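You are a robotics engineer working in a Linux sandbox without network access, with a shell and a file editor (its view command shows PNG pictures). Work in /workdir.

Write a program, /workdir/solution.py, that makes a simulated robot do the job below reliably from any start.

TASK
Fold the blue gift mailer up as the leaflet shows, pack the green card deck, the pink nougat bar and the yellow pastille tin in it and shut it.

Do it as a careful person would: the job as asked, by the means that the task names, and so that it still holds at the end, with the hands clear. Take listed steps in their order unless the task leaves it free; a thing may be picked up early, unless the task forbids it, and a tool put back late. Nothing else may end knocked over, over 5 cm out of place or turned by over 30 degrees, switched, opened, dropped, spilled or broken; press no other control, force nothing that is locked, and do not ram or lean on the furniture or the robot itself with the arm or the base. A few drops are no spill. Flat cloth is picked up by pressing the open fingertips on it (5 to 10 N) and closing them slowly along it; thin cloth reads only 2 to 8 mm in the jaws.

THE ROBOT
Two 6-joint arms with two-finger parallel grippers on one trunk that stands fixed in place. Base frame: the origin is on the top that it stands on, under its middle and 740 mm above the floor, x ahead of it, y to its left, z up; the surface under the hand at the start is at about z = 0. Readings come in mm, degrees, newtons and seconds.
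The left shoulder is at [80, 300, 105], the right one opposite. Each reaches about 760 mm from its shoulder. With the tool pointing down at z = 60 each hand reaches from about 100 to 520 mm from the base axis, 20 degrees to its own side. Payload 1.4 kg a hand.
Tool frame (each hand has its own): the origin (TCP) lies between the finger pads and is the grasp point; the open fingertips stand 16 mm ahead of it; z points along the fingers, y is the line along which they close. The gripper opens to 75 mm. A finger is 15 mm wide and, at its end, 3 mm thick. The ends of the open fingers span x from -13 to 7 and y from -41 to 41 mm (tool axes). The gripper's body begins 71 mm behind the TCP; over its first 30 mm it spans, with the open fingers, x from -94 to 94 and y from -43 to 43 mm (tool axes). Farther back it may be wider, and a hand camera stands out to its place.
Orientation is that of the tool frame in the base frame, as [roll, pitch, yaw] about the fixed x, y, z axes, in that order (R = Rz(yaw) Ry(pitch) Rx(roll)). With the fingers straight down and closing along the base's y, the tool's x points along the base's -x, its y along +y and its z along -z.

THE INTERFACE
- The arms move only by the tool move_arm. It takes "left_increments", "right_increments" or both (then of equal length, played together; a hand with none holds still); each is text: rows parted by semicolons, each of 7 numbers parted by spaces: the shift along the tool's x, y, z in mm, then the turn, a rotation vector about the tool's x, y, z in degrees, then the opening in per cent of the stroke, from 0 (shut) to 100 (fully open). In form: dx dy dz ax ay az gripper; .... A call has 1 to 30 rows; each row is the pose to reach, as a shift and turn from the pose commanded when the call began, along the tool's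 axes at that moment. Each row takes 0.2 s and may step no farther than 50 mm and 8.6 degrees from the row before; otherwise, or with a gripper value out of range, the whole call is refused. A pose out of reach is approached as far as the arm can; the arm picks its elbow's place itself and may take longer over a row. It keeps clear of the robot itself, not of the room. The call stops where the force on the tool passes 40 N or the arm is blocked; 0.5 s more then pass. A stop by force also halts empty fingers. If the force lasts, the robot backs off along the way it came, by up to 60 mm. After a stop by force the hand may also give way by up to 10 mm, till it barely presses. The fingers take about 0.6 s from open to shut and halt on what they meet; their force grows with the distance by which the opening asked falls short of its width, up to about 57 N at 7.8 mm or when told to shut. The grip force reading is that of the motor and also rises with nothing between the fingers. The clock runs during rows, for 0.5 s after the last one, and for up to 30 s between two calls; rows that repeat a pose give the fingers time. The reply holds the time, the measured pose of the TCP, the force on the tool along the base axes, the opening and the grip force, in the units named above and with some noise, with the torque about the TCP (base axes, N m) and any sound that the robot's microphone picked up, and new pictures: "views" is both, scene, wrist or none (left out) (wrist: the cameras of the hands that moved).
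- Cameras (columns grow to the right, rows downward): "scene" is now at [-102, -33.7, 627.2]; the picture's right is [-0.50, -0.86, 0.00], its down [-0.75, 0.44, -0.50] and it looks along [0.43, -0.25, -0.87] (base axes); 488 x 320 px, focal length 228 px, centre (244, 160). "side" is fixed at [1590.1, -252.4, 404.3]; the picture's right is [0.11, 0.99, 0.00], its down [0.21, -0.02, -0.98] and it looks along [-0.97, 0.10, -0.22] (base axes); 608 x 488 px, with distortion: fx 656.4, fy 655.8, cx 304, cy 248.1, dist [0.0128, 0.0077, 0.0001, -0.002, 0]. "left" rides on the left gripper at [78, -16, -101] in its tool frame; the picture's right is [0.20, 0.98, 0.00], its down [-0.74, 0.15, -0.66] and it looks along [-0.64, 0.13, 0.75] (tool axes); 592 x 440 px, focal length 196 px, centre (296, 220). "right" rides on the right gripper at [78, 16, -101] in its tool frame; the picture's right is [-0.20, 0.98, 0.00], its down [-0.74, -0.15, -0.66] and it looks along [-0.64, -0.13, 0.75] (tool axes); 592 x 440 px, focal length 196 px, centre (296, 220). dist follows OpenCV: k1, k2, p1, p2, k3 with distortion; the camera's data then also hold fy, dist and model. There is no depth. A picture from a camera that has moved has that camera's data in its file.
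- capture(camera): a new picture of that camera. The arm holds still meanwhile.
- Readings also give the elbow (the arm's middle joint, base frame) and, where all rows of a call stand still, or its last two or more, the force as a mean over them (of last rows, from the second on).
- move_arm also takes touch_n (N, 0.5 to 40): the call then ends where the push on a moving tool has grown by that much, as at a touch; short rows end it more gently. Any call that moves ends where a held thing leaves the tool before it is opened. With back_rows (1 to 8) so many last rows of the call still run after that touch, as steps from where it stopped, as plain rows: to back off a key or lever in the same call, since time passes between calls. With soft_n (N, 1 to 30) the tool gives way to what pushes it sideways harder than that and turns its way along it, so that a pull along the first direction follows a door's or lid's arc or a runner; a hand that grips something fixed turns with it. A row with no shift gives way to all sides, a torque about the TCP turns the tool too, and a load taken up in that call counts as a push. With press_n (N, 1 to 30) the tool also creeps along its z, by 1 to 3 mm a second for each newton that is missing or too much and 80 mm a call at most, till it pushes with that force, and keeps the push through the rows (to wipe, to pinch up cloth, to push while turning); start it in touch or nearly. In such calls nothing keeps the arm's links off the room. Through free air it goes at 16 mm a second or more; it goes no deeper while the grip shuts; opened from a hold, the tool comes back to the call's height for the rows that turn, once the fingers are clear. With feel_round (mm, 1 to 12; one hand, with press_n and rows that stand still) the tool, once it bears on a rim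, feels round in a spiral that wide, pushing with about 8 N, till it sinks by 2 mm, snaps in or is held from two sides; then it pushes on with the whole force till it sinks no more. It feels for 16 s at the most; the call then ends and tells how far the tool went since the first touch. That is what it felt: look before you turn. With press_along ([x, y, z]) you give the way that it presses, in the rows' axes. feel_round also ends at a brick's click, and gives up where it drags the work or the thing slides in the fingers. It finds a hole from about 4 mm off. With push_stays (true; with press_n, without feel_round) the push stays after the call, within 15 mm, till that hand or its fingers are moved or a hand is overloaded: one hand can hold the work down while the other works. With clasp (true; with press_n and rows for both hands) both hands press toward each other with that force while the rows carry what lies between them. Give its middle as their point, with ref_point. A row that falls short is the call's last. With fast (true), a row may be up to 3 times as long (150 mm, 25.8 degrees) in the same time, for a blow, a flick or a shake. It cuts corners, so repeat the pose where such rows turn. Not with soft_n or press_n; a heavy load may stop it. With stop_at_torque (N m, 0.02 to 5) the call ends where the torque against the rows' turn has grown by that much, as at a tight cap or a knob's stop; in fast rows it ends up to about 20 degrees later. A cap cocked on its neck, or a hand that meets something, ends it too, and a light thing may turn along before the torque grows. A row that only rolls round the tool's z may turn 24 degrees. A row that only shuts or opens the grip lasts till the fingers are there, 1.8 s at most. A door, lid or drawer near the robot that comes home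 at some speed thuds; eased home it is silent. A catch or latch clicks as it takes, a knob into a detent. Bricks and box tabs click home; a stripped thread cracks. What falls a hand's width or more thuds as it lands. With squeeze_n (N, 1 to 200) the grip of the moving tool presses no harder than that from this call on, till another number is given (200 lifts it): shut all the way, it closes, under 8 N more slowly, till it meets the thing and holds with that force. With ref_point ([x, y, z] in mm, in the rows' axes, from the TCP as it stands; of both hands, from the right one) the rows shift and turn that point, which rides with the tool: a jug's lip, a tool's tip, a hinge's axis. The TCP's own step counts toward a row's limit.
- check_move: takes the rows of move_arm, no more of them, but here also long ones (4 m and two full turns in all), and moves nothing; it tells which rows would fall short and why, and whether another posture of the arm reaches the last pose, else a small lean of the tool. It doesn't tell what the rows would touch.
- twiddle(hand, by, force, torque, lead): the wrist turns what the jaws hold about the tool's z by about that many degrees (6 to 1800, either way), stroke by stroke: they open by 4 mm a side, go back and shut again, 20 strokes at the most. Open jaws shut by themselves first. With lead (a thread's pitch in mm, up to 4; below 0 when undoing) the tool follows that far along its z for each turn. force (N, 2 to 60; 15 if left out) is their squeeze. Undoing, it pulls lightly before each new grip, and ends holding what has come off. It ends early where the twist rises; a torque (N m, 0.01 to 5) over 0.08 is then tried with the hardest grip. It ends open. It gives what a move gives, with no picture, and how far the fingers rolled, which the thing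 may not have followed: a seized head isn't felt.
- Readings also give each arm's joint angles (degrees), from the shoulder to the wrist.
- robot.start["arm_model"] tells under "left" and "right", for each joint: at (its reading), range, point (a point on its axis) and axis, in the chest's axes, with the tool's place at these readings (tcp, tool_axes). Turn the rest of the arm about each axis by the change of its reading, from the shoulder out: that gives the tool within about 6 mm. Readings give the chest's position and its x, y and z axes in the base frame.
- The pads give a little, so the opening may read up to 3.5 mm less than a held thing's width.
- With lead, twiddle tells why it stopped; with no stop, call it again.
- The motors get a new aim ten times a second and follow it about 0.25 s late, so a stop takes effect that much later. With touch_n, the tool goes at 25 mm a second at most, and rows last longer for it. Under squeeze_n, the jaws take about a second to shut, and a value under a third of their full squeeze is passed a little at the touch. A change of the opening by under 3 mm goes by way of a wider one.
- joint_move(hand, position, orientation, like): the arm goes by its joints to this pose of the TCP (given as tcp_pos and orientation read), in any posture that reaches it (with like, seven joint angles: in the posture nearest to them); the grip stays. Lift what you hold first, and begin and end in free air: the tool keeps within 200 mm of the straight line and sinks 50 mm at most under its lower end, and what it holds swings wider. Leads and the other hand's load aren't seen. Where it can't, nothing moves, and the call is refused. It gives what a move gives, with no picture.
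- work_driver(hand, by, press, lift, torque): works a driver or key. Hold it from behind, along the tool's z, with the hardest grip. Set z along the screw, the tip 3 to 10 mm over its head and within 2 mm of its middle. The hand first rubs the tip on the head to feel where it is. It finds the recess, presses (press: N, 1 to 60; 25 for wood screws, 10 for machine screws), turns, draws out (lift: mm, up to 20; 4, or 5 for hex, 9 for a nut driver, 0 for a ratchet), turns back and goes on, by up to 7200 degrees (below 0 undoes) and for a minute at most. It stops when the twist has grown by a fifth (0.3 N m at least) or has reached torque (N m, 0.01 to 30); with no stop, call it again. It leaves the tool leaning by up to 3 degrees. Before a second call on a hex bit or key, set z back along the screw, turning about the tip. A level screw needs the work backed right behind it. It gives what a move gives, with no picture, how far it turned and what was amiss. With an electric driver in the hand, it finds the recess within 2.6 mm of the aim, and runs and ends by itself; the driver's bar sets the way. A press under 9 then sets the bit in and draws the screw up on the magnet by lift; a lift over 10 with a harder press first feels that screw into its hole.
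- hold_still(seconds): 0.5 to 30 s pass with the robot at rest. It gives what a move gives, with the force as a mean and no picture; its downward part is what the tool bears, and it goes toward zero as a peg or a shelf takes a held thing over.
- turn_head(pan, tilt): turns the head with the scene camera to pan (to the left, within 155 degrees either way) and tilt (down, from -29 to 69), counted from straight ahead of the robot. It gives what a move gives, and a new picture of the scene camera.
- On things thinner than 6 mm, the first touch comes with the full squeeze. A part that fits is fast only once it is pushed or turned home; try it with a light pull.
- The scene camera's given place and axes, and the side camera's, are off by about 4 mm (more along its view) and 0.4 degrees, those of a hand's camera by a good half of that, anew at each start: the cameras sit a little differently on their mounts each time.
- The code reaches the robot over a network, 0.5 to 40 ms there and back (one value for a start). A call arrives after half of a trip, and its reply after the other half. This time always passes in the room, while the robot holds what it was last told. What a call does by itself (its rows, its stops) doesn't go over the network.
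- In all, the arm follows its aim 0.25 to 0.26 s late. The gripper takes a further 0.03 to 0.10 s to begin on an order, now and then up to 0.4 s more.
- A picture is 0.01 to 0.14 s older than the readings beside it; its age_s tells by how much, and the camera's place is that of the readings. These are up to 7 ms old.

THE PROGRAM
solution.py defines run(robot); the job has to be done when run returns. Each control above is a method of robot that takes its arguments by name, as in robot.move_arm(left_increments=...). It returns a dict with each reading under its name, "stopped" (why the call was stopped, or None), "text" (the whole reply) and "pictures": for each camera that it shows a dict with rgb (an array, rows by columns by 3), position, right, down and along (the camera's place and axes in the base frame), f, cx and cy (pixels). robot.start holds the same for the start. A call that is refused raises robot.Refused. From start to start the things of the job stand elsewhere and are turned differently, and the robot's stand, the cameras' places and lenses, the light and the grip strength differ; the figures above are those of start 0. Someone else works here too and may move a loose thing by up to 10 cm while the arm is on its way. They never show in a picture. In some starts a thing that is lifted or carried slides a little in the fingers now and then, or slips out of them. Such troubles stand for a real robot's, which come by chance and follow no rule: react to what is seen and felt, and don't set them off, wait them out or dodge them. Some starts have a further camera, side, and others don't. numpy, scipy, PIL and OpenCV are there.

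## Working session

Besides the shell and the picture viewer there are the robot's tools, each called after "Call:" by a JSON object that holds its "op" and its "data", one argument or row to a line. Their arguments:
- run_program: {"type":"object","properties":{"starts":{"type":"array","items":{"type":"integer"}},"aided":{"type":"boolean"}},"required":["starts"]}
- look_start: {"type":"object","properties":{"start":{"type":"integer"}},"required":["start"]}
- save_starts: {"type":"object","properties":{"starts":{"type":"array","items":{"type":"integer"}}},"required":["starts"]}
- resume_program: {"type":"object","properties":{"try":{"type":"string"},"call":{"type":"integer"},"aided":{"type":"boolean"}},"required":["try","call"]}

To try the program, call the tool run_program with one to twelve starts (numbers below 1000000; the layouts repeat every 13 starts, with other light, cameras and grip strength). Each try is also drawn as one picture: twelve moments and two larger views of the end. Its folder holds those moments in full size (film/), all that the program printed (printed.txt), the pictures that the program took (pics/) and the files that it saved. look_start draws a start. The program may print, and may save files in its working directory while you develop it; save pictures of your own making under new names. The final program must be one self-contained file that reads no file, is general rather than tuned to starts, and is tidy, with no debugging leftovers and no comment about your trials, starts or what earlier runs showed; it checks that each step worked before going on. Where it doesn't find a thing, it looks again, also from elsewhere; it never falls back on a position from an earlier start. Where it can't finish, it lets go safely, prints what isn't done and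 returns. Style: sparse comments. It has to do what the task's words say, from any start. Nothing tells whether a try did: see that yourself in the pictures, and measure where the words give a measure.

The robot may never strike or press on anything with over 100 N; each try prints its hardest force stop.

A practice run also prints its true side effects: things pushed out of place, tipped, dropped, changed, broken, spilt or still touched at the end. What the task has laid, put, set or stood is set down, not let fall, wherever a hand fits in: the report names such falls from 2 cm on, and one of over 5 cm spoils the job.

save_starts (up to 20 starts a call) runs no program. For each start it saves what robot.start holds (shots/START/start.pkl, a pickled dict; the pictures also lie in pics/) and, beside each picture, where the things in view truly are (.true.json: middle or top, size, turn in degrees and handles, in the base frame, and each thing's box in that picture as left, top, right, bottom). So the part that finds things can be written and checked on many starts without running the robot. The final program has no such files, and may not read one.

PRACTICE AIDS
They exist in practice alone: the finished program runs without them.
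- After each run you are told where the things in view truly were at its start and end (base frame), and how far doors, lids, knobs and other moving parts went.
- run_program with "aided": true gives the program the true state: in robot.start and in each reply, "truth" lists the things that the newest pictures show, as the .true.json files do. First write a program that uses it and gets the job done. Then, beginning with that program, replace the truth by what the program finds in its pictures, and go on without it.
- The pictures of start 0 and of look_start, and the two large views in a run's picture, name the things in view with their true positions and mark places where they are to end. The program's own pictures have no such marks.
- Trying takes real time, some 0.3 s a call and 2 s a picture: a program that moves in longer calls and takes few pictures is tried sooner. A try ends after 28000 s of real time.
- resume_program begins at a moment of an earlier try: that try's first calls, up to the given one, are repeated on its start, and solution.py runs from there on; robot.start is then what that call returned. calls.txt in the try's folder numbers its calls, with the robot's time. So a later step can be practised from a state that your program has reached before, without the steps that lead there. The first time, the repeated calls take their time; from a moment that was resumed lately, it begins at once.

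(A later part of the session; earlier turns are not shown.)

```bash
cd /workdir && ls -la . dev runs && cat dev/kin.py dev/bot.py
```

```text
.:
total 52
drwxr-xr-x  8 agent agent 4096 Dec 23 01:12 .
drwxr-xr-x 22 root  root  4096 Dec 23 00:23 ..
drwxr-xr-x  2 agent agent 4096 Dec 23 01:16 dev
-rwxr-xr-x  1 agent agent   98 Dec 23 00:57 o
drwxr-xr-x  2 agent agent 4096 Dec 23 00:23 pics
drwxr-xr-x 12 agent agent 4096 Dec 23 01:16 runs
drwxr-xr-x 15 agent agent 4096 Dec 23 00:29 shots
-rw-r--r--  1 agent agent 8853 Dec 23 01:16 solution.py
drwxr-xr-x  3 agent agent 4096 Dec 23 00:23 start0
drwxr-xr-x  2 agent agent 4096 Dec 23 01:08 tmp

dev:
total 96
drwxr-xr-x 2 agent agent 4096 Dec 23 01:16 .
drwxr-xr-x 8 agent agent 4096 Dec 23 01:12 ..
-rw-r--r-- 1 agent agent 3430 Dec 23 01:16 bot.py
-rw-r--r-- 1 agent agent  929 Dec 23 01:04 dry.py
-rw-r--r-- 1 agent agent  984 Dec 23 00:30 e1.py
-rw-r--r-- 1 agent agent 1125 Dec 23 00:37 e2.py
-rw-r--r-- 1 agent agent 1041 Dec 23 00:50 e3.py
-rw-r--r-- 1 agent agent 1221 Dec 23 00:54 e4.py
-rw-r--r-- 1 agent agent 1567 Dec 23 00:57 e5.py
-rw-r--r-- 1 agent agent 1428 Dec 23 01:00 e6.py
-rw-r--r-- 1 agent agent 1937 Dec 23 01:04 e7.py
-rw-r--r-- 1 agent agent 2857 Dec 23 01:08 e8.py
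-rw-r--r-- 1 agent agent 1265 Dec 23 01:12 e9.py
-rw-r--r-- 1 agent agent 2450 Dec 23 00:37 kin.py
-rw-r--r-- 1 agent agent 3632 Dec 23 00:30 lib0.py
-rw-r--r-- 1 agent agent  866 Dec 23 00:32 mont.py
-rw-r--r-- 1 agent agent 1186 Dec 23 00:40 t1.py
-rw-r--r-- 1 agent agent  717 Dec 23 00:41 t2.py
-rw-r--r-- 1 agent agent 2445 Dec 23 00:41 t3.py
-rw-r--r-- 1 agent agent 2248 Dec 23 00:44 t4.py
-rw-r--r-- 1 agent agent 1723 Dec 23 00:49 t5.py
-rw-r--r-- 1 agent agent  904 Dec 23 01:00 t6.py
-rw-r--r-- 1 agent agent 2547 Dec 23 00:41 vis0.py
-rw-r--r-- 1 agent agent 1708 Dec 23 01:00 x3.py

runs:
total 48
drwxr-xr-x 12 agent agent 4096 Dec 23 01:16 .
drwxr-xr-x  8 agent agent 4096 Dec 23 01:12 ..
drwxr-xr-x  4 agent agent 4096 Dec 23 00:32 002_start3
drwxr-xr-x  4 agent agent 4096 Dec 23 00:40 003_start3
drwxr-xr-x  4 agent agent 4096 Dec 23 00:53 004_start3
drwxr-xr-x  4 agent agent 4096 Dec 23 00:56 005_start3
drwxr-xr-x  4 agent agent 4096 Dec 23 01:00 006_start3
drwxr-xr-x  4 agent agent 4096 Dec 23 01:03 007_start3
drwxr-xr-x  4 agent agent 4096 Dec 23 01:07 008_start3
drwxr-xr-x  4 agent agent 4096 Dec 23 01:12 009_start3
drwxr-xr-x  4 agent agent 4096 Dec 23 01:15 010_start3
drwxr-xr-x  4 agent agent 4096 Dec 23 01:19 011_start3
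import numpy as np, cv2, pickle
from scipy.spatial.transform import Rotation as Rot
np.set_printoptions(precision=1, suppress=True, linewidth=200)
def unit(v):
    v=np.asarray(v,float); return v/np.linalg.norm(v)
def rot(axis,deg): return cv2.Rodrigues(unit(axis)*np.radians(deg))[0]
def rx(d): c,s=np.cos(np.radians(d)),np.sin(np.radians(d)); return np.array([[1,0,0],[0,c,-s],[0,s,c]])
def ry(d): c,s=np.cos(np.radians(d)),np.sin(np.radians(d)); return np.array([[c,0,s],[0,1,0],[-s,0,c]])
def rz(d): c,s=np.cos(np.radians(d)),np.sin(np.radians(d)); return np.array([[c,-s,0],[s,c,0],[0,0,1]])
def frame(z,y):
    z=unit(z); y=np.asarray(y,float); y=unit(y-z*(y@z)); return np.column_stack([np.cross(y,z),y,z])
DOWN=frame([0,0,-1],[0,1,0])
def rpy(R): return Rot.from_matrix(R).as_euler('xyz',degrees=True)
def rv(R): return Rot.from_matrix(R).as_rotvec(degrees=True)
def vr(v): return cv2.Rodrigues(np.radians(np.asarray(v,float)))[0]
SIDE={'left':1,'right':-1}
LO=np.array([-148,-88,2,-88,2,-118.]); HI=np.array([173,118,175,88,178,118.])
UP,FORE,KNEE,WR,TOOL=264.0,252.24,13.76,74.0,np.array([44,0,166.3])
def fk(h,q,full=False):
    s=-SIDE[h]; p=np.array([60,-300*s,105.1]); R=rz(s*q[0]); P=[p]; A=[R[:,2]*s]
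    p=p+R@[20,0,0]; P.append(p); A.append(R[:,1]); R=R@ry(q[1])
    p=p+R@[0,0,UP]; P.append(p); A.append(R[:,1]); R=R@ry(q[2])
    p=p+R@[-60,0,245]; P.append(p); A.append(R[:,1]); R=R@ry(q[3])
    p=p+R@[0,0,WR]; P.append(p); A.append(R[:,0]*s); R=R@rx(s*(q[4]-90))
    P.append(p); A.append(R[:,2]*s); R=R@rz(s*q[5])
    p=p+R@TOOL
    return (p,R,np.array(P),np.array(A)) if full else (p,R)
def ik(h,p,R):
    s=-SIDE[h]; w=p-R@TOOL-[60,-300*s,105.1]; a=np.degrees(np.arctan2(w[1],w[0])); B=rz(a)
    w=B.T@w; Q=B.T@R; t=np.degrees(np.arctan2(Q[0,2],Q[2,2]))%360
    Q=ry(t).T@Q; q5=np.degrees(np.arctan2(-Q[1,2],Q[2,2])); Q=rx(q5).T@Q; q6=np.degrees(np.arctan2(Q[1,0],Q[0,0]))
    v=w-[20,0,0]-ry(t)@[0,0,WR]; d=np.hypot(v[0],v[2])
    c=(d*d-UP*UP-FORE*FORE)/(2*UP*FORE); e=np.arccos(np.clip(c,-1,1))
    q2=np.degrees(np.arctan2(v[0],v[2])-np.arctan2(FORE*np.sin(e),UP+FORE*np.cos(e))); q3=np.degrees(e)+KNEE
    q=np.array([s*a,q2,q3,t-q2-q3,90+s*q5,s*q6])
    return q,min((q-LO).min(),(HI-q).min(),(UP+FORE-6-d)/2)
def joints(rep,h): return np.delete(np.array(rep[h+'_joint angles'],float),2)
def reading(rep,h): return np.array(rep[h+'_tcp_pos'],float),Rot.from_euler('xyz',rep[h+'_orientation'],degrees=True).as_matrix()
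import sys
_out=open('out.txt','w')
def say(*a): print(*a,file=_out,flush=True)
class Short(Exception): pass
class Bot:
    def __init__(s,robot):
        s.r=robot; s.last=robot.start; s.log=[]; s.truth={}
        s.cmd={h:s.read(h) for h in SIDE}
        s.grip={h:s.last[h+'_opening']/0.75 for h in SIDE}
        s.n=0; s.took(robot.start,'start')
    def read(s,h): return reading(s.last,h)
    def took(s,rep,tag=''):
        s.last={**s.last,**rep}
        for t in rep.get('truth') or []: s.truth[t['name'].replace('blue gift mailer','').strip() or 'base']=dict(t,n=s.n)
        s.log.append(dict(s.last,tag=tag,cmd=dict(s.cmd),own=list(rep),pictures=rep.get('pictures',{}))); s.n+=1
        return rep
    def rows(s,h,way,step,turn):
        p,R=s.cmd[h]; g=s.grip[h]; out=[]
        for w in way:
            q=p if w[0] is None else np.asarray(w[0],float); Q=R if len(w)<2 or w[1] is None else w[1]
            g=w[2] if len(w)>2 else g
            d=rv(R.T@Q); n=int(max(1,np.ceil(np.linalg.norm(q-p)/step),np.ceil(np.linalg.norm(d)/turn)))
            for i in range(1,n+1): out.append((p+(q-p)*i/n,R@vr(d*i/n),g))
            p,R=q,Q
        for p,R,g in out:
            q,m=ik(h,p,R)
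            if m<1: raise Short(f'{h} {p} {q} {m}')
        return out
    def go(s,left=None,right=None,step=30,turn=7,views=None,tag='',**kw):
        plan={h:s.rows(h,w,step,turn) for h,w in(('left',left),('right',right)) if w}
        n=max(map(len,plan.values()))
        for v in plan.values(): v+= [v[-1]]*(n-len(v))
        for i in range(0,n,30):
            a={}
            for h,v in plan.items():
                p,R=s.cmd[h]
                a[h+'_increments']='; '.join(' '.join('%.3f'%x for x in np.r_[R.T@(q-p),rv(R.T@Q),np.clip(g,0,100)]) for q,Q,g in v[i:i+30])
                e=v[i:i+30][-1]; s.cmd[h]=e[:2]; s.grip[h]=e[2]
            if views and i+30>=n: a['views']=views
            rep=s.took(s.r.move_arm(**a,**kw),tag)
            odd={k:v for k,v in rep.items() if k not in s.r.start and 'allow a turn' not in k and 'mean' not in k and 'stop' not in k}
            if odd: say('   NOTE',odd)
            if rep['stopped'] or any('out of reach' in k for k in odd):
                say('STOP',rep['stopped'])
                for h in plan: s.cmd[h]=s.read(h)
                break
        for h in plan: s.show(h,tag)
        return rep
    def swing(s,h,p,R,g=None,**kw):
        a=ik(h,*s.cmd[h])[0]; b=ik(h,np.asarray(p,float),R)[0]; n=int(np.ceil(abs(b-a).max()/5))+1
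        return s.go(**{h:[(*fk(h,a+(b-a)*i/n),s.grip[h] if g is None else g) for i in range(1,n+1)]},step=45,turn=8.4,**kw)
    def show(s,h,tag=''):
        p,R=s.read(h); c,C=s.cmd[h]
        say(s.n-1,tag,h[0],'p',p,'err',p-c,rv(R@C.T),'F',np.array(s.last[h+'_contact_force']),'o',s.last[h+'_opening'])
    def jump(s,h,p,R,g=None,**kw):
        s.cmd[h]=(np.asarray(p,float),R)
        rep=s.took(s.r.joint_move(hand=h,position=list(map(float,p)),orientation=list(map(float,rpy(R))),**kw),'jump'); s.show(h,'jump'); return rep
    def snap(s,c,tag=''): return s.took(s.r.capture(camera=c),tag)
    def angles(s,cam=None):
        if cam: s.snap(cam)
        b=s.truth.get('base',{})
        say('   T',b.get('centre'),b.get('yaw'),b.get('tilt'),{''.join(w[0] for w in k.split()):t['now'] for k,t in s.truth.items() if 'now' in t and t['n']==s.n-1 and abs(t['now'])>0.4})
    def save(s): pickle.dump(s.log,open('log.pkl','wb'))
```

```bash
cd /workdir && cat dev/x3.py dev/vis0.py dev/e8.py; cat dev/dry.py; cat dev/mont.py
```

```text
CAL={'left':([0.3,0.6,0.6,1.6,1.2,-1.6],[-1.7,1.3,-5.6],[0.3,0,0.6],[0.2,-1.1,0],[7,-2.8,-5.4]),
     'right':([-0.6,1.7,-1,-3.3,-1.7,0],[-1.7,-1.4,-4.1],[0.2,-0.1,1.1],[0.1,-1.6,0],[-18.5,1.1,-4.2])}
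def true_of(h,p,R):
    dq,cp,cr,br,bp=CAL[h]; p,R,J,A=fk(h,ik(h,p,R)[0]+dq,True); D=vr(br); p=J[0]+D@(p-J[0])+bp; R=D@R
    return p+R@cp,R@vr(cr)
def aim_of(h,p,R):
    a,A=p,R
    for _ in range(4):
        t,T=true_of(h,a,A); a=a+p-t; A=R@T.T@A
    return a,A
TIP=np.array([1,0,16.])
class X(Bot):
    C=np.array([184,52,0.]); B=rz(-112)
    def W(s,h,p,R,g=0,f=0):
        R=s.B@R; return (*aim_of(h,s.C+s.B@np.asarray(p,float)-R@(TIP+[0,f*g*.375,0]),R),g)
    def show(s,h,tag=''):
        t,T=true_of(h,*s.read(h)); c,C=true_of(h,*s.cmd[h]); t=s.B.T@(t+T@TIP-s.C); c=s.B.T@(c+C@TIP-s.C)
        say(s.n-1,tag,h[0],'tip',t,'err',t-c,'F',s.B.T@np.array(s.last[h+'_contact_force']),'o',s.last[h+'_opening'])
def tool(az,lean,x):
    """fingers point down, leaning by `lean` towards azimuth az; tool x as near as possible to azimuth x"""
    return rot(rz(az)@[0,-1,0],lean)@rz(x+180)@DOWN
def tipof(b,h,which='read'):
    t,T=true_of(h,*(b.read(h) if which=='read' else b.cmd[h])); return b.B.T@(t+T@TIP-b.C)
def feel(b,h,xy,R,z=5,g=0,f=0):
    for z in np.arange(z,-9,-1.5):
        b.go(**{h:[b.W(h,[*xy,z],R,g,f)]},tag='feel'); F=b.last[h+'_contact_force'][2]
        if F>4.5: return z+F/2.4
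cs=lambda a:np.array([np.cos(np.radians(a)),np.sin(np.radians(a))])
KQ=np.array([300,400,440,60,18,15.])
def push(b,h,w,F,f=0):
    q=ik(h,w[0],w[1])[0]; p,R,P,A=fk(h,q,True); p=p+R@(TIP+[0,f*w[2]*.375,0]); F=b.B@np.asarray(F,float)
    return (*fk(h,q+np.degrees((A*np.cross(p-P,F)).sum(1)/1000/KQ)),w[2])
from kin import *
from scipy.optimize import least_squares
from scipy.ndimage import map_coordinates
HALF=[(12,-127),(90,-127),(90,-124.5),(117,-124),(140,-108),(140,-61),(135,-56),(141,-54),(166.5,-54),(166.5,-51),(173,-51),(243.5,-48),(243.5,48),(173,51),(166.5,51),(166.5,54),(141,54),(135,56),(140,61),(140,108),(117,124),(90,124.5),(85,129),(95,131),(108,136),(120,144.5),(133,156),(146.5,172),(146.5,202.5),(85,224),(84,230),(79.5,232),(79.5,273),(77.5,283),(72.5,290.5),(65,295.7),(56,297.5),(0,297.5)]
def blueness(rgb):
    f=rgb.astype(np.float32); return (f[...,2]-f[...,0])/(f[...,2]+f[...,0]+20)
def cam_of(c): return np.array(c['position'],float),Rot.from_matrix(np.column_stack([c['right'],c['down'],c['along']])).as_matrix()
def project(c,p,R,P):
    d=(P-p)@R; z=np.maximum(d[...,2],1); return np.stack([c['cx']-.5+c['f']*d[...,0]/z,c['cy']-.5+c['f']*d[...,1]/z],-1)
def samples(half,step=4):
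    P=[];N=[]
    for a,b in zip(half[:-1],half[1:]):
        a=np.array(a,float);b=np.array(b,float);L=np.linalg.norm(b-a)
        if L<7: continue
        t=(b-a)/L
        for u in np.linspace(2.5,L-2.5,max(1,int(L/step))):
            for s in(1,-1): P.append(np.r_[(a+t*u)*[s,1],3]); N.append([t[1]*s,-t[0],0])
    return np.array(P),np.array(N)
def fitcam(c,p,R,half,reaches=(30,20,12,8,5,3,3)):
    P,N=samples(half); f=c['rgb'].astype(np.float32); B=cv2.GaussianBlur(blueness(c['rgb']),(0,0),.7); D=cv2.GaussianBlur(f[...,2]-f[...,0],(0,0),.7); G=f.mean(2)
    p0,R0=p,R
    for r in reaches:
        u=project(c,p,R,P); t=project(c,p,R,P+np.cross([0,0,1],N))-u; n=np.stack([-t[:,1],t[:,0]],1); n/=np.linalg.norm(n,axis=1)[:,None]+1e-9
        n*=np.sign(((project(c,p,R,P+N)-u)*n).sum(1))[:,None]
        s=np.arange(-r-4,r+4.1,.5); xy=u[:,None]+n[:,None]*s[None,:,None]
        get=lambda I:map_coordinates(I,[xy[...,1],xy[...,0]],order=1,cval=np.nan)
        b,d,g=get(B),get(D),get(G)
        sc=(d[:,7:-9]-d[:,9:-7])*(b[:,:-16]>.25)*(b[:,16:]<.12)*(g[:,16:]>90); sc=np.nan_to_num(sc)
        k=sc.argmax(1); i=np.arange(len(k)); ok=(sc[i,k]>8)&(k>0)&(k<sc.shape[1]-1); k=k.clip(1,sc.shape[1]-2)
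        off=s[8:-8][k]+.25*(sc[i,k-1]-sc[i,k+1])/(sc[i,k-1]+sc[i,k+1]-2*sc[i,k]-1e-6)
        e=(u+n*off[:,None])[ok]
        res=lambda x:((project(c,p0+x[:3],vr(x[3:])@R0,P[ok])-e)*n[ok]).sum(1)
        o=least_squares(lambda x:np.r_[res(x),x[:3]/30,x[3:]/8],np.r_[p-p0,rv(R@R0.T)]+1e-3,loss='cauchy',f_scale=r/5)
        p,R=p0+o.x[:3],vr(o.x[3:])@R0
    return p,R,ok.sum(),np.median(abs(res(o.x))),(np.where(ok)[0],e,n[ok])
def run(robot):
    b=X(robot); W=b.W; show=b.show; b.show=lambda *a:None
    def w(p,R,g=0,pt=(1,0,16)):
        return W('left',np.array(p,float)+R@(TIP-pt),R,g/.75)
    def L(*ws,**k):
        b.go(left=[w(*x) for x in ws],**k)
        if k.get('views'): show('left'); b.angles()
    def up(): return sum(b.truth[k]['now'] for k in('left outer wall','left wall top','left inner wall'))>1.5
    def land(y,R,g,A):
        L(([-255,y,35],R,g,A),([-249,y,8],R,g,A))
        for z in np.arange(2,-6,-1.5):
            L(([-249,y,z],R,g,A)); F=b.last['left_contact_force'][2]
            if F>4.5: break
        z0=z+F/2.4
        L(([-249,y,z0],R,g,A)); L(([-236,y,z0],R,g,A),step=3); show('left'); return z0
    def two():
        say('two'); g=48; O=lambda yaw,roll,lean: rz(yaw)@rx(roll)@tool(0,lean,0)
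        A=(6,25,16); B=(6,-25,16)
        z0=land(-43,O(5,3,0),g,A)
        L(([-236,-43,z0+6],O(5,-2,0),g,A),step=2,views='wrist')
        L(([-236,-43,z0+16],O(5,-14,3),g,A),step=2.5,views='wrist')
        if not up(): return
        L(([-233,6,z0+4],O(-10,-14,8),g,B),turn=3,views='wrist')
        L(([-233,6,z0+10],O(-12,-14,28),g,B),([-225,6,z0+12],O(-15,0,28),g,B),([-220,20,z0+14],O(0,0,28),g,B),views='wrist')
        return up()
    def one():
        say('one'); O=lambda yaw,roll,lean: rz(yaw)@ry(-lean)@rx(roll)@tool(0,0,-90)
        A=(-4,0,16); B=(6,0,16)
        z0=land(5,O(-8,0,5),0,A)
        L(([-235,5,z0+18],O(-8,0,5),0,A),step=3,views='wrist')
        if not up(): return
        L(([-235,5,z0+18],O(-8,35,5),0,A),views='wrist')
        L(([-235,5,z0+18],O(15,35,10),0,A),([-235,5,z0+18],O(15,35,40),0,A),views='wrist')
        L(([-220,0,z0+14],O(0,0,50),0,B),views='wrist')
        return up()
    try:
        b.jump('right',[230,-300,130],DOWN); b.jump('left',[300,300,130],DOWN)
        Rr=tool(160,30,-20)
        b.swing('right',*W('right',[80,0,30],Rr)); b.go(right=[W('right',[80,0,0],Rr)],step=10)
        a=one(); L(([-265,0,30],tool(0,30,-90)))
        if not (two() or a and one()): return
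        R=tool(0,50,-90)
        L(([-215,0,20],R),([-148,0,15],tool(0,62,-90)),step=12,views='scene')
        arc=lambda a,l:([-93-55*cs(a)[0],0,55*cs(a)[1]],tool(0,l,-90))
        L(arc(30,60),arc(45,60),step=8,views='scene'); L(arc(10,65),step=12,views='scene')
        L(arc(30,60),arc(60,55),arc(90,40),step=8,views='scene'); L(arc(60,55),arc(10,65),step=12,views='scene')
        b.took(robot.hold_still(seconds=4)); b.angles('scene')
        L(arc(30,60),arc(60,55),arc(90,40),arc(120,20),step=8,views='scene'); L(arc(90,40),arc(60,55),arc(20,65),step=12,views='scene')
        L(arc(60,55),arc(90,40),arc(120,20),arc(145,10),step=8,views='scene'); b.snap('side'); L(arc(120,20),arc(90,40),arc(60,55),arc(30,65),step=12,views='scene')
        b.took(robot.hold_still(seconds=8)); b.angles('scene')
    finally: b.save()
import sys,pickle,numpy as np,os
os.chdir('/workdir/tmp'); sys.path.insert(0,'/workdir/dev')
from kin import *
class R:
    Refused=ValueError
    def __init__(s): s.start=pickle.load(open('/workdir/shots/3/start.pkl','rb')); s.l=dict(s.start,pictures={})
    def put(s,h,p,Q):
        s.l[h+'_tcp_pos']=p; s.l[h+'_orientation']=rpy(Q); s.l[h+'_contact_force']=[0,0,5]; return dict(s.l)
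    def joint_move(s,hand,position,orientation): return s.put(hand,position,Rot.from_euler('xyz',orientation,degrees=True).as_matrix())
    def move_arm(s,**k):
        for h in SIDE:
            if h+'_increments' in k:
                r=np.array(k[h+'_increments'].split(';')[-1].split(),float); p,Q=reading(s.l,h); s.put(h,p+Q@r[:3],Q@vr(r[3:6]))
        return dict(s.l)
    def capture(s,**k): return dict(s.l)
    hold_still=check_move=turn_head=capture
import runpy; runpy.run_path('/workdir/solution.py')['run'](R()); print('dry ok')
import sys,cv2,numpy as np
# usage: mont.py out cols scale files...   (wrist pictures are turned upright)
out,cols,sc=sys.argv[1],int(sys.argv[2]),float(sys.argv[3])
ims=[]
for f in sys.argv[4:]:
    crop=None
    if '@' in f: f,c=f.split('@'); crop=list(map(int,c.split(',')))
    im=cv2.imread(f)
    if f.endswith(('_left.png','_right.png')): im=im[::-1,::-1].copy()
    if crop: im=im[crop[1]:crop[3],crop[0]:crop[2]]
    im=cv2.resize(im,None,fx=sc,fy=sc,interpolation=cv2.INTER_CUBIC if sc>1 else cv2.INTER_AREA)
    cv2.putText(im,f.split('/')[-1][:-4],(3,14),0,0.5,(0,0,255),1); ims.append(im)
H=max(i.shape[0] for i in ims);W=max(i.shape[1] for i in ims)
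ims=[cv2.copyMakeBorder(i,0,H-i.shape[0],0,W-i.shape[1],0) for i in ims]
while len(ims)%cols: ims.append(ims[0]*0)
cv2.imwrite(out,np.vstack([np.hstack(ims[i:i+cols]) for i in range(0,len(ims),cols)]))
```

View /workdir/start0/pics/000_scene.png

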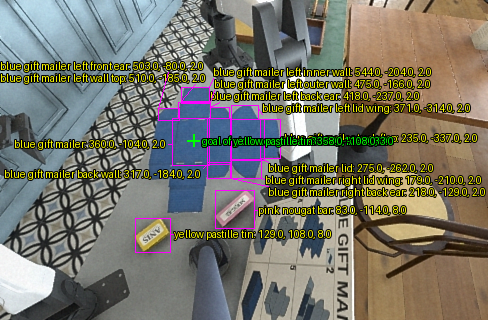

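View /workdir/start0/pics/000_side.png

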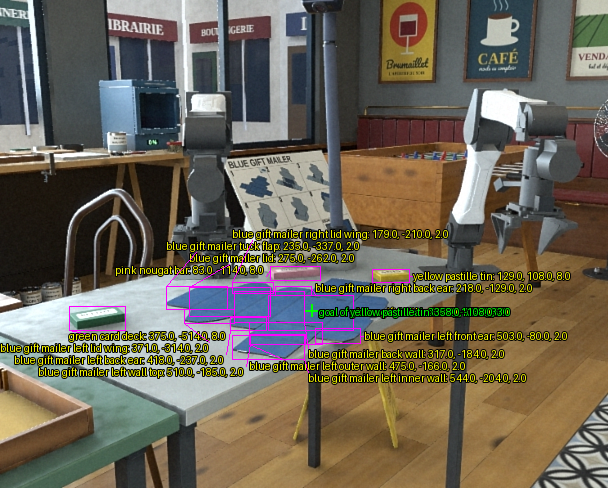

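```bash
cd /workdir && ls runs/009_start3 runs/009_start3/film runs/011_start3/pics shots/3/pics tmp pics; cat shots/3/pics/*scene.true.json | head -c 5000; cat runs/009_start3/out.txt
```

```text
pics:

runs/009_start3:
calls.txt
film
film.png
log.pkl
out.txt
pics
printed.txt
solution.py

runs/009_start3/film:
00_0s.png
01_12s.png
02_19s.png
03_30s.png
04_37s.png
05_38s.png
06_43s.png
07_47s.png
08_54s.png
09_61s.png
10_70s.png
11_70s.png

runs/011_start3/pics:
048_scene.json
048_scene.png
053_scene.json
053_scene.png
056_scene.json
056_scene.png
059_scene.json
059_scene.png
060_scene.json
060_scene.png
061_scene.json
061_scene.png
062_scene.json
062_scene.png
063_scene.json
063_scene.png
064_scene.json
064_scene.png
065_scene.json
065_scene.png
066_scene.json
066_scene.png
068_scene.json
068_scene.png

shots/3/pics:
000_left.json
000_left.png
000_left.true.json
000_right.json
000_right.png
000_right.true.json
000_scene.json
000_scene.png
000_scene.true.json
000_side.json
000_side.png
000_side.true.json

tmp:
a.png
b.png
cal3.pkl
log.pkl
m.png
m1.py
m2.py
m3.py
ms.png
out.txt
s.py
{"time_s": 0.0, "things": [{"name": "blue gift mailer", "centre": [184.0, 52.0, 2.0], "size": [186.0, 108.0, 3.0], "yaw": -112.0, "tilt": 0, "foot_top_z": [0.0, 3.0], "box": [191, 153, 250, 193]}, {"name": "green card deck", "centre": [422.0, 190.0, 8.0], "size": [88.0, 57.0, 16.0], "yaw": 55.0, "tilt": 0, "foot_top_z": [0.0, 16.0], "box": [172, 111, 198, 132]}, {"name": "blue gift mailer inside", "top": [188.0, 50.0, 3.0], "size": [142.0, 81.0], "yaw": -112.0}, {"name": "pink nougat bar", "centre": [229.0, -412.0, 8.0], "size": [115.0, 36.0, 16.0], "yaw": 85.0, "tilt": 0, "foot_top_z": [0.0, 16.0], "box": [326, 145, 356, 155]}, {"name": "yellow pastille tin", "centre": [254.0, -214.0, 8.0],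 "size": [75.0, 50.0, 16.0], "yaw": 125.0, "tilt": 0, "foot_top_z": [0.0, 16.0], "box": [278, 139, 301, 159]}, {"name": "mailer leaflet", "centre": [428.0, -342.0, 133.0], "size": [420.0, 193.0, 265.0], "yaw": -94.0, "tilt": 0, "foot_top_z": [0.0, 265.0], "box": [260, 43, 383, 131]}, {"name": "blue gift mailer left inner wall", "centre": [262.0, 246.0, 2.0], "handles": [[273.0, 272.0, 2.0]], "moves": "turns", "axis": [0.93, -0.37, 0.0], "pivot": [249.0, 212.0, 2.0], "now": 0.0, "shut_open": [90.0, 0.0], "box": [154, 144, 183, 172]}, {"name": "blue gift mailer left wall top", "centre": [248.0, 209.0, 2.0], "moves": "turns", "axis": [0.93, -0.37, 0.0], "pivot": [246.0, 206.0, 2.0], "now": 0.0, "shut_open": [90.0, 0.0], "box": [171, 148, 184, 172]}, {"name": "blue gift mailer right lid wing", "centre": [309.0, -116.0, 2.0], "handles": [[307.0, -147.0, 2.0]], "moves": "turns", "axis": [-0.93, 0.37, 0.0], "pivot": [319.0, -91.0, 2.0], "now": 0.0, "shut_open": [90.0, 0.0], "box": [252, 129, 273, 148]}, {"name": "blue gift mailer left back ear", "centre": [309.0, 124.0, 2.0], "handles": [[313.0, 142.0, 2.0]], "moves": "turns", "axis": [0.93, -0.37, 0.0], "pivot": [302.0, 101.0, 2.0], "now": 0.0, "shut_open": [90.0, 0.0], "box": [192, 137, 210, 152]}, {"name": "blue gift mailer left outer wall", "centre": [233.0, 172.0, 2.0], "moves": "turns", "axis": [0.93, -0.37, 0.0], "pivot": [219.0, 138.0, 2.0], "now": -0.0, "shut_open": [90.0, 0.0], "box": [172, 148, 202, 178]}, {"name": "blue gift mailer left lid wing", "centre": [391.0, 86.0, 2.0], "handles": [[410.0, 109.0, 2.0]], "moves": "turns", "axis": [0.93, -0.37, 0.0], "pivot": [380.0, 61.0, 2.0], "now": 0.0, "shut_open": [90.0, 0.0], "box": [202, 119, 221, 137]}, {"name": "blue gift mailer right back ear", "centre": [224.0, -87.0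, 2.0], "handles": [[214.0, -103.0, 2.0]], "moves": "turns", "axis": [-0.93, 0.37, 0.0], "pivot": [235.0, -66.0, 2.0], "now": 0.0, "shut_open": [90.0, 0.0], "box": [249, 149, 266, 168]}, {"name": "blue gift mailer right inner wall", "centre": [106.0, -142.0, 2.0], "handles": [[96.0, -169.0, 2.0]], "moves": "turns", "axis": [-0.93, 0.37, 0.0], "pivot": [120.0, -109.0, 2.0], "now": 0.0, "shut_open": [90.0, 0.0], "box": [264, 172, 291, 204]}, {"name": "blue gift mailer right wall top", "centre": [121.0, -106.0, 2.0], "moves": "turns", "axis": [-0.93, 0.37, 0.0], "pivot": [122.0, -103.0, 2.0], "now": 0.0, "shut_open": [90.0, 0.0], "box": [262, 172, 271, 199]}, {"name": "blue gift mailer left front ear", "centre": [144.0, 191.0, 2.0], "handles": [[154.0, 206.0, 2.0]], "moves": "turns", "axis": [0.93, -0.37, 0.0], "pivot": [133.0, 169.0, 2.0], "now": -0.0, "shut_open": [90.0, 0.0], "box": [172, 176, 191, 197]}]}one
9  l tip [-246.2    0.4    2.3] err [-9.5  0.4 -0.2] F [-4.4  1.7  1.3] o 0.0
10  l tip [-237.3    0.4   19.3] err [-1.6  0.3 -1.3] F [-0.2  0.2 -0.8] o 0.0
   T [185.0, 52.0, 2.0] -112.0 0 {'liw': 1.1, 'lwt': 1.0}
11  l tip [-234.8   -0.1   16.8] err [ 0.5 -1.  -0.9] F [-0.2  0.9  1.1] o 0.0
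   T [185.0, 52.0, 2.0] -112.0 0 {'liw': 1.1, 'lwt': 1.0}
   NOTE {'left hand out of reach, approached as far as the arm can': "row 3 (row 3: the arm would meet the robot's body; short by 1.0 mm and 8.0 degrees)"}
STOP None
12  l tip [-234.1    0.3   17.6] err [0. 0. 0.] F [0.5 1.7 1.4] o 0.0
   T [185.0, 52.0, 2.0] -112.0 0 {'liw': 1.1, 'lwt': 1.0}
13  l tip [-220.7    6.4   17.6] err [-0.7  1.4  1. ] F [ 1.  -1.7 -0.1] o 0.0
   T [185.0, 53.0, 2.0] -112.0 0 {'liw': 1.1, 'lwt': 1.0}
two
21  l tip [-252.8  -18.2    1.9] err [-9.6  0.4  0.1] F [-5.8 -0.9  7.7] o 48.4
22  l tip [-252.7  -18.7    3.3] err [-9.6 -0.2 -2.2] F [-2.2 -1.3 -1.2] o 48.4
   T [185.0, 53.0, 2.0] -112.0 0 {'liw': 0.9, 'lwt': 1.0, 'low': 1.1}
23  l tip [-251.9  -18.9    7.9] err [-8.8  0.4 -2.2] F [-2.6 -3.1  0.4] o 48.4
   T [185.0, 53.0, 2.0] -112.0 0 {'liw': 2.0, 'lwt': 2.3, 'low': 3.6}
24  l tip [-253.   -16.6    8.7] err [-10.9   0.6  -1.1] F [-5.8 -2.2  6.4] o 48.0
   T [185.0, 53.0, 2.0] -112.0 0 {'liw': 2.2, 'lwt': 2.4, 'low': 2.8}
25  l tip [-245.2  -16.9    4.1] err [-20.8 -11.9  -8. ] F [-18.7  -6.9  16.6] o 47.7
   T [186.0, 52.0, 2.0] -112.0 0 {'liw': 4.7, 'lwt': 4.1}
STOP stopped in row 3 (left hand): the force on the tool passed its limit at 40 N (the readings are from after the stop); the commanded pose is now the measured one
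26  l tip [-246.5   -7.8    3.2] err [0. 0. 0.] F [-1.4 -1.2  3.3] o 0.0
   T [188.0, 47.0, 2.0] -115.0 0 {'liw': 4.4, 'lwt': 4.6, 'low': 1.1}
STOP stopped in row 6 (left hand): the force on the tool passed its limit at 40 N (the readings are from after the stop); the commanded pose is now the measured one
27  l tip [-238.8   -4.9    3. ] err [0. 0. 0.] F [-6.   0.5  7.8] o 0.0
   T [186.0, 42.0, 2.0] -114.0 0 {'liw': 5.1, 'lwt': 5.3, 'low': 1.0}
STOP stopped in row 4 (left hand): the force on the tool passed its limit at 42 N (the readings are from after the stop); the commanded pose is now the measured one
28  l tip [-232.7   -3.3    2.7] err [0. 0. 0.] F [-8.1  0.6  7.6] o 0.0
   T [185.0, 38.0, 2.0] -114.0 0 {'liw': 4.5, 'lwt': 4.6, 'low': 1.4}
STOP stopped in row 4 (left hand): the force on the tool passed its limit at 40 N (the readings are from after the stop); the commanded pose is now the measured one
29  l tip [-229.7   -2.6    2.1] err [0. 0. 0.] F [-5.9  1.   8. ] o 0.0
   T [184.0, 36.0, 2.0] -114.0 0 {'liw': 4.7, 'lwt': 4.8, 'low': 0.9}
30  l tip [-144.    -2.1    8.7] err [ 3.2 -2.1 -0.9] F [-0.2 -0.3  0.2] o 0.0
   T [178.0, -4.0, 2.0] -112.0 0 {'liw': 6.6, 'lwt': 8.5, 'lbe': 0.5, 'low': 11.6}
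   T [178.0, -3.0, 2.0] -112.0 0 {'liw': 6.4, 'lwt': 8.4, 'lbe': 0.5, 'low': 11.9}
33  l tip [-54.6   0.   56.5] err [10.9  0.   8.9] F [-1.4 -0.6  6.5] o 0.0
   T [178.0, -3.0, 2.0] -112.0 0 {'liw': -23.4, 'lwt': -21.9, 'lbe': 0.5, 'low': 105.2}
34  l tip [-141.9   -0.8   18.7] err [ 2.8 -0.8 -0.1] F [0.9 0.2 1.3] o 0.0
   T [178.0, -2.0, 2.0] -112.0 0 {'liw': -9.9, 'lwt': -5.9, 'lbe': 0.5, 'low': 48.6}
35  l tip [-44.8  -0.3  33.2] err [ 3.1 -0.3  1.7] F [-2.  -2.8  0.7] o 0.0
   T [169.0, -21.0, 2.0] -109.0 0 {'liw': -64.6, 'lwt': -21.3, 'lbe': 0.5, 'low': 125.5}
37  l tip [-139.2   -1.4   28.3] err [ 1.4 -1.4  0.8] F [-0.2  0.3  1. ] o 0.0
   T [169.0, -21.0, 2.0] -109.0 0 {'liw': -26.3, 'lwt': -6.7, 'lbe': 0.5, 'low': 58.8}
   T [169.0, -21.0, 2.0] -109.0 0 {'liw': -26.3, 'lwt': -6.7, 'lbe': 0.5, 'low': 58.8}
```

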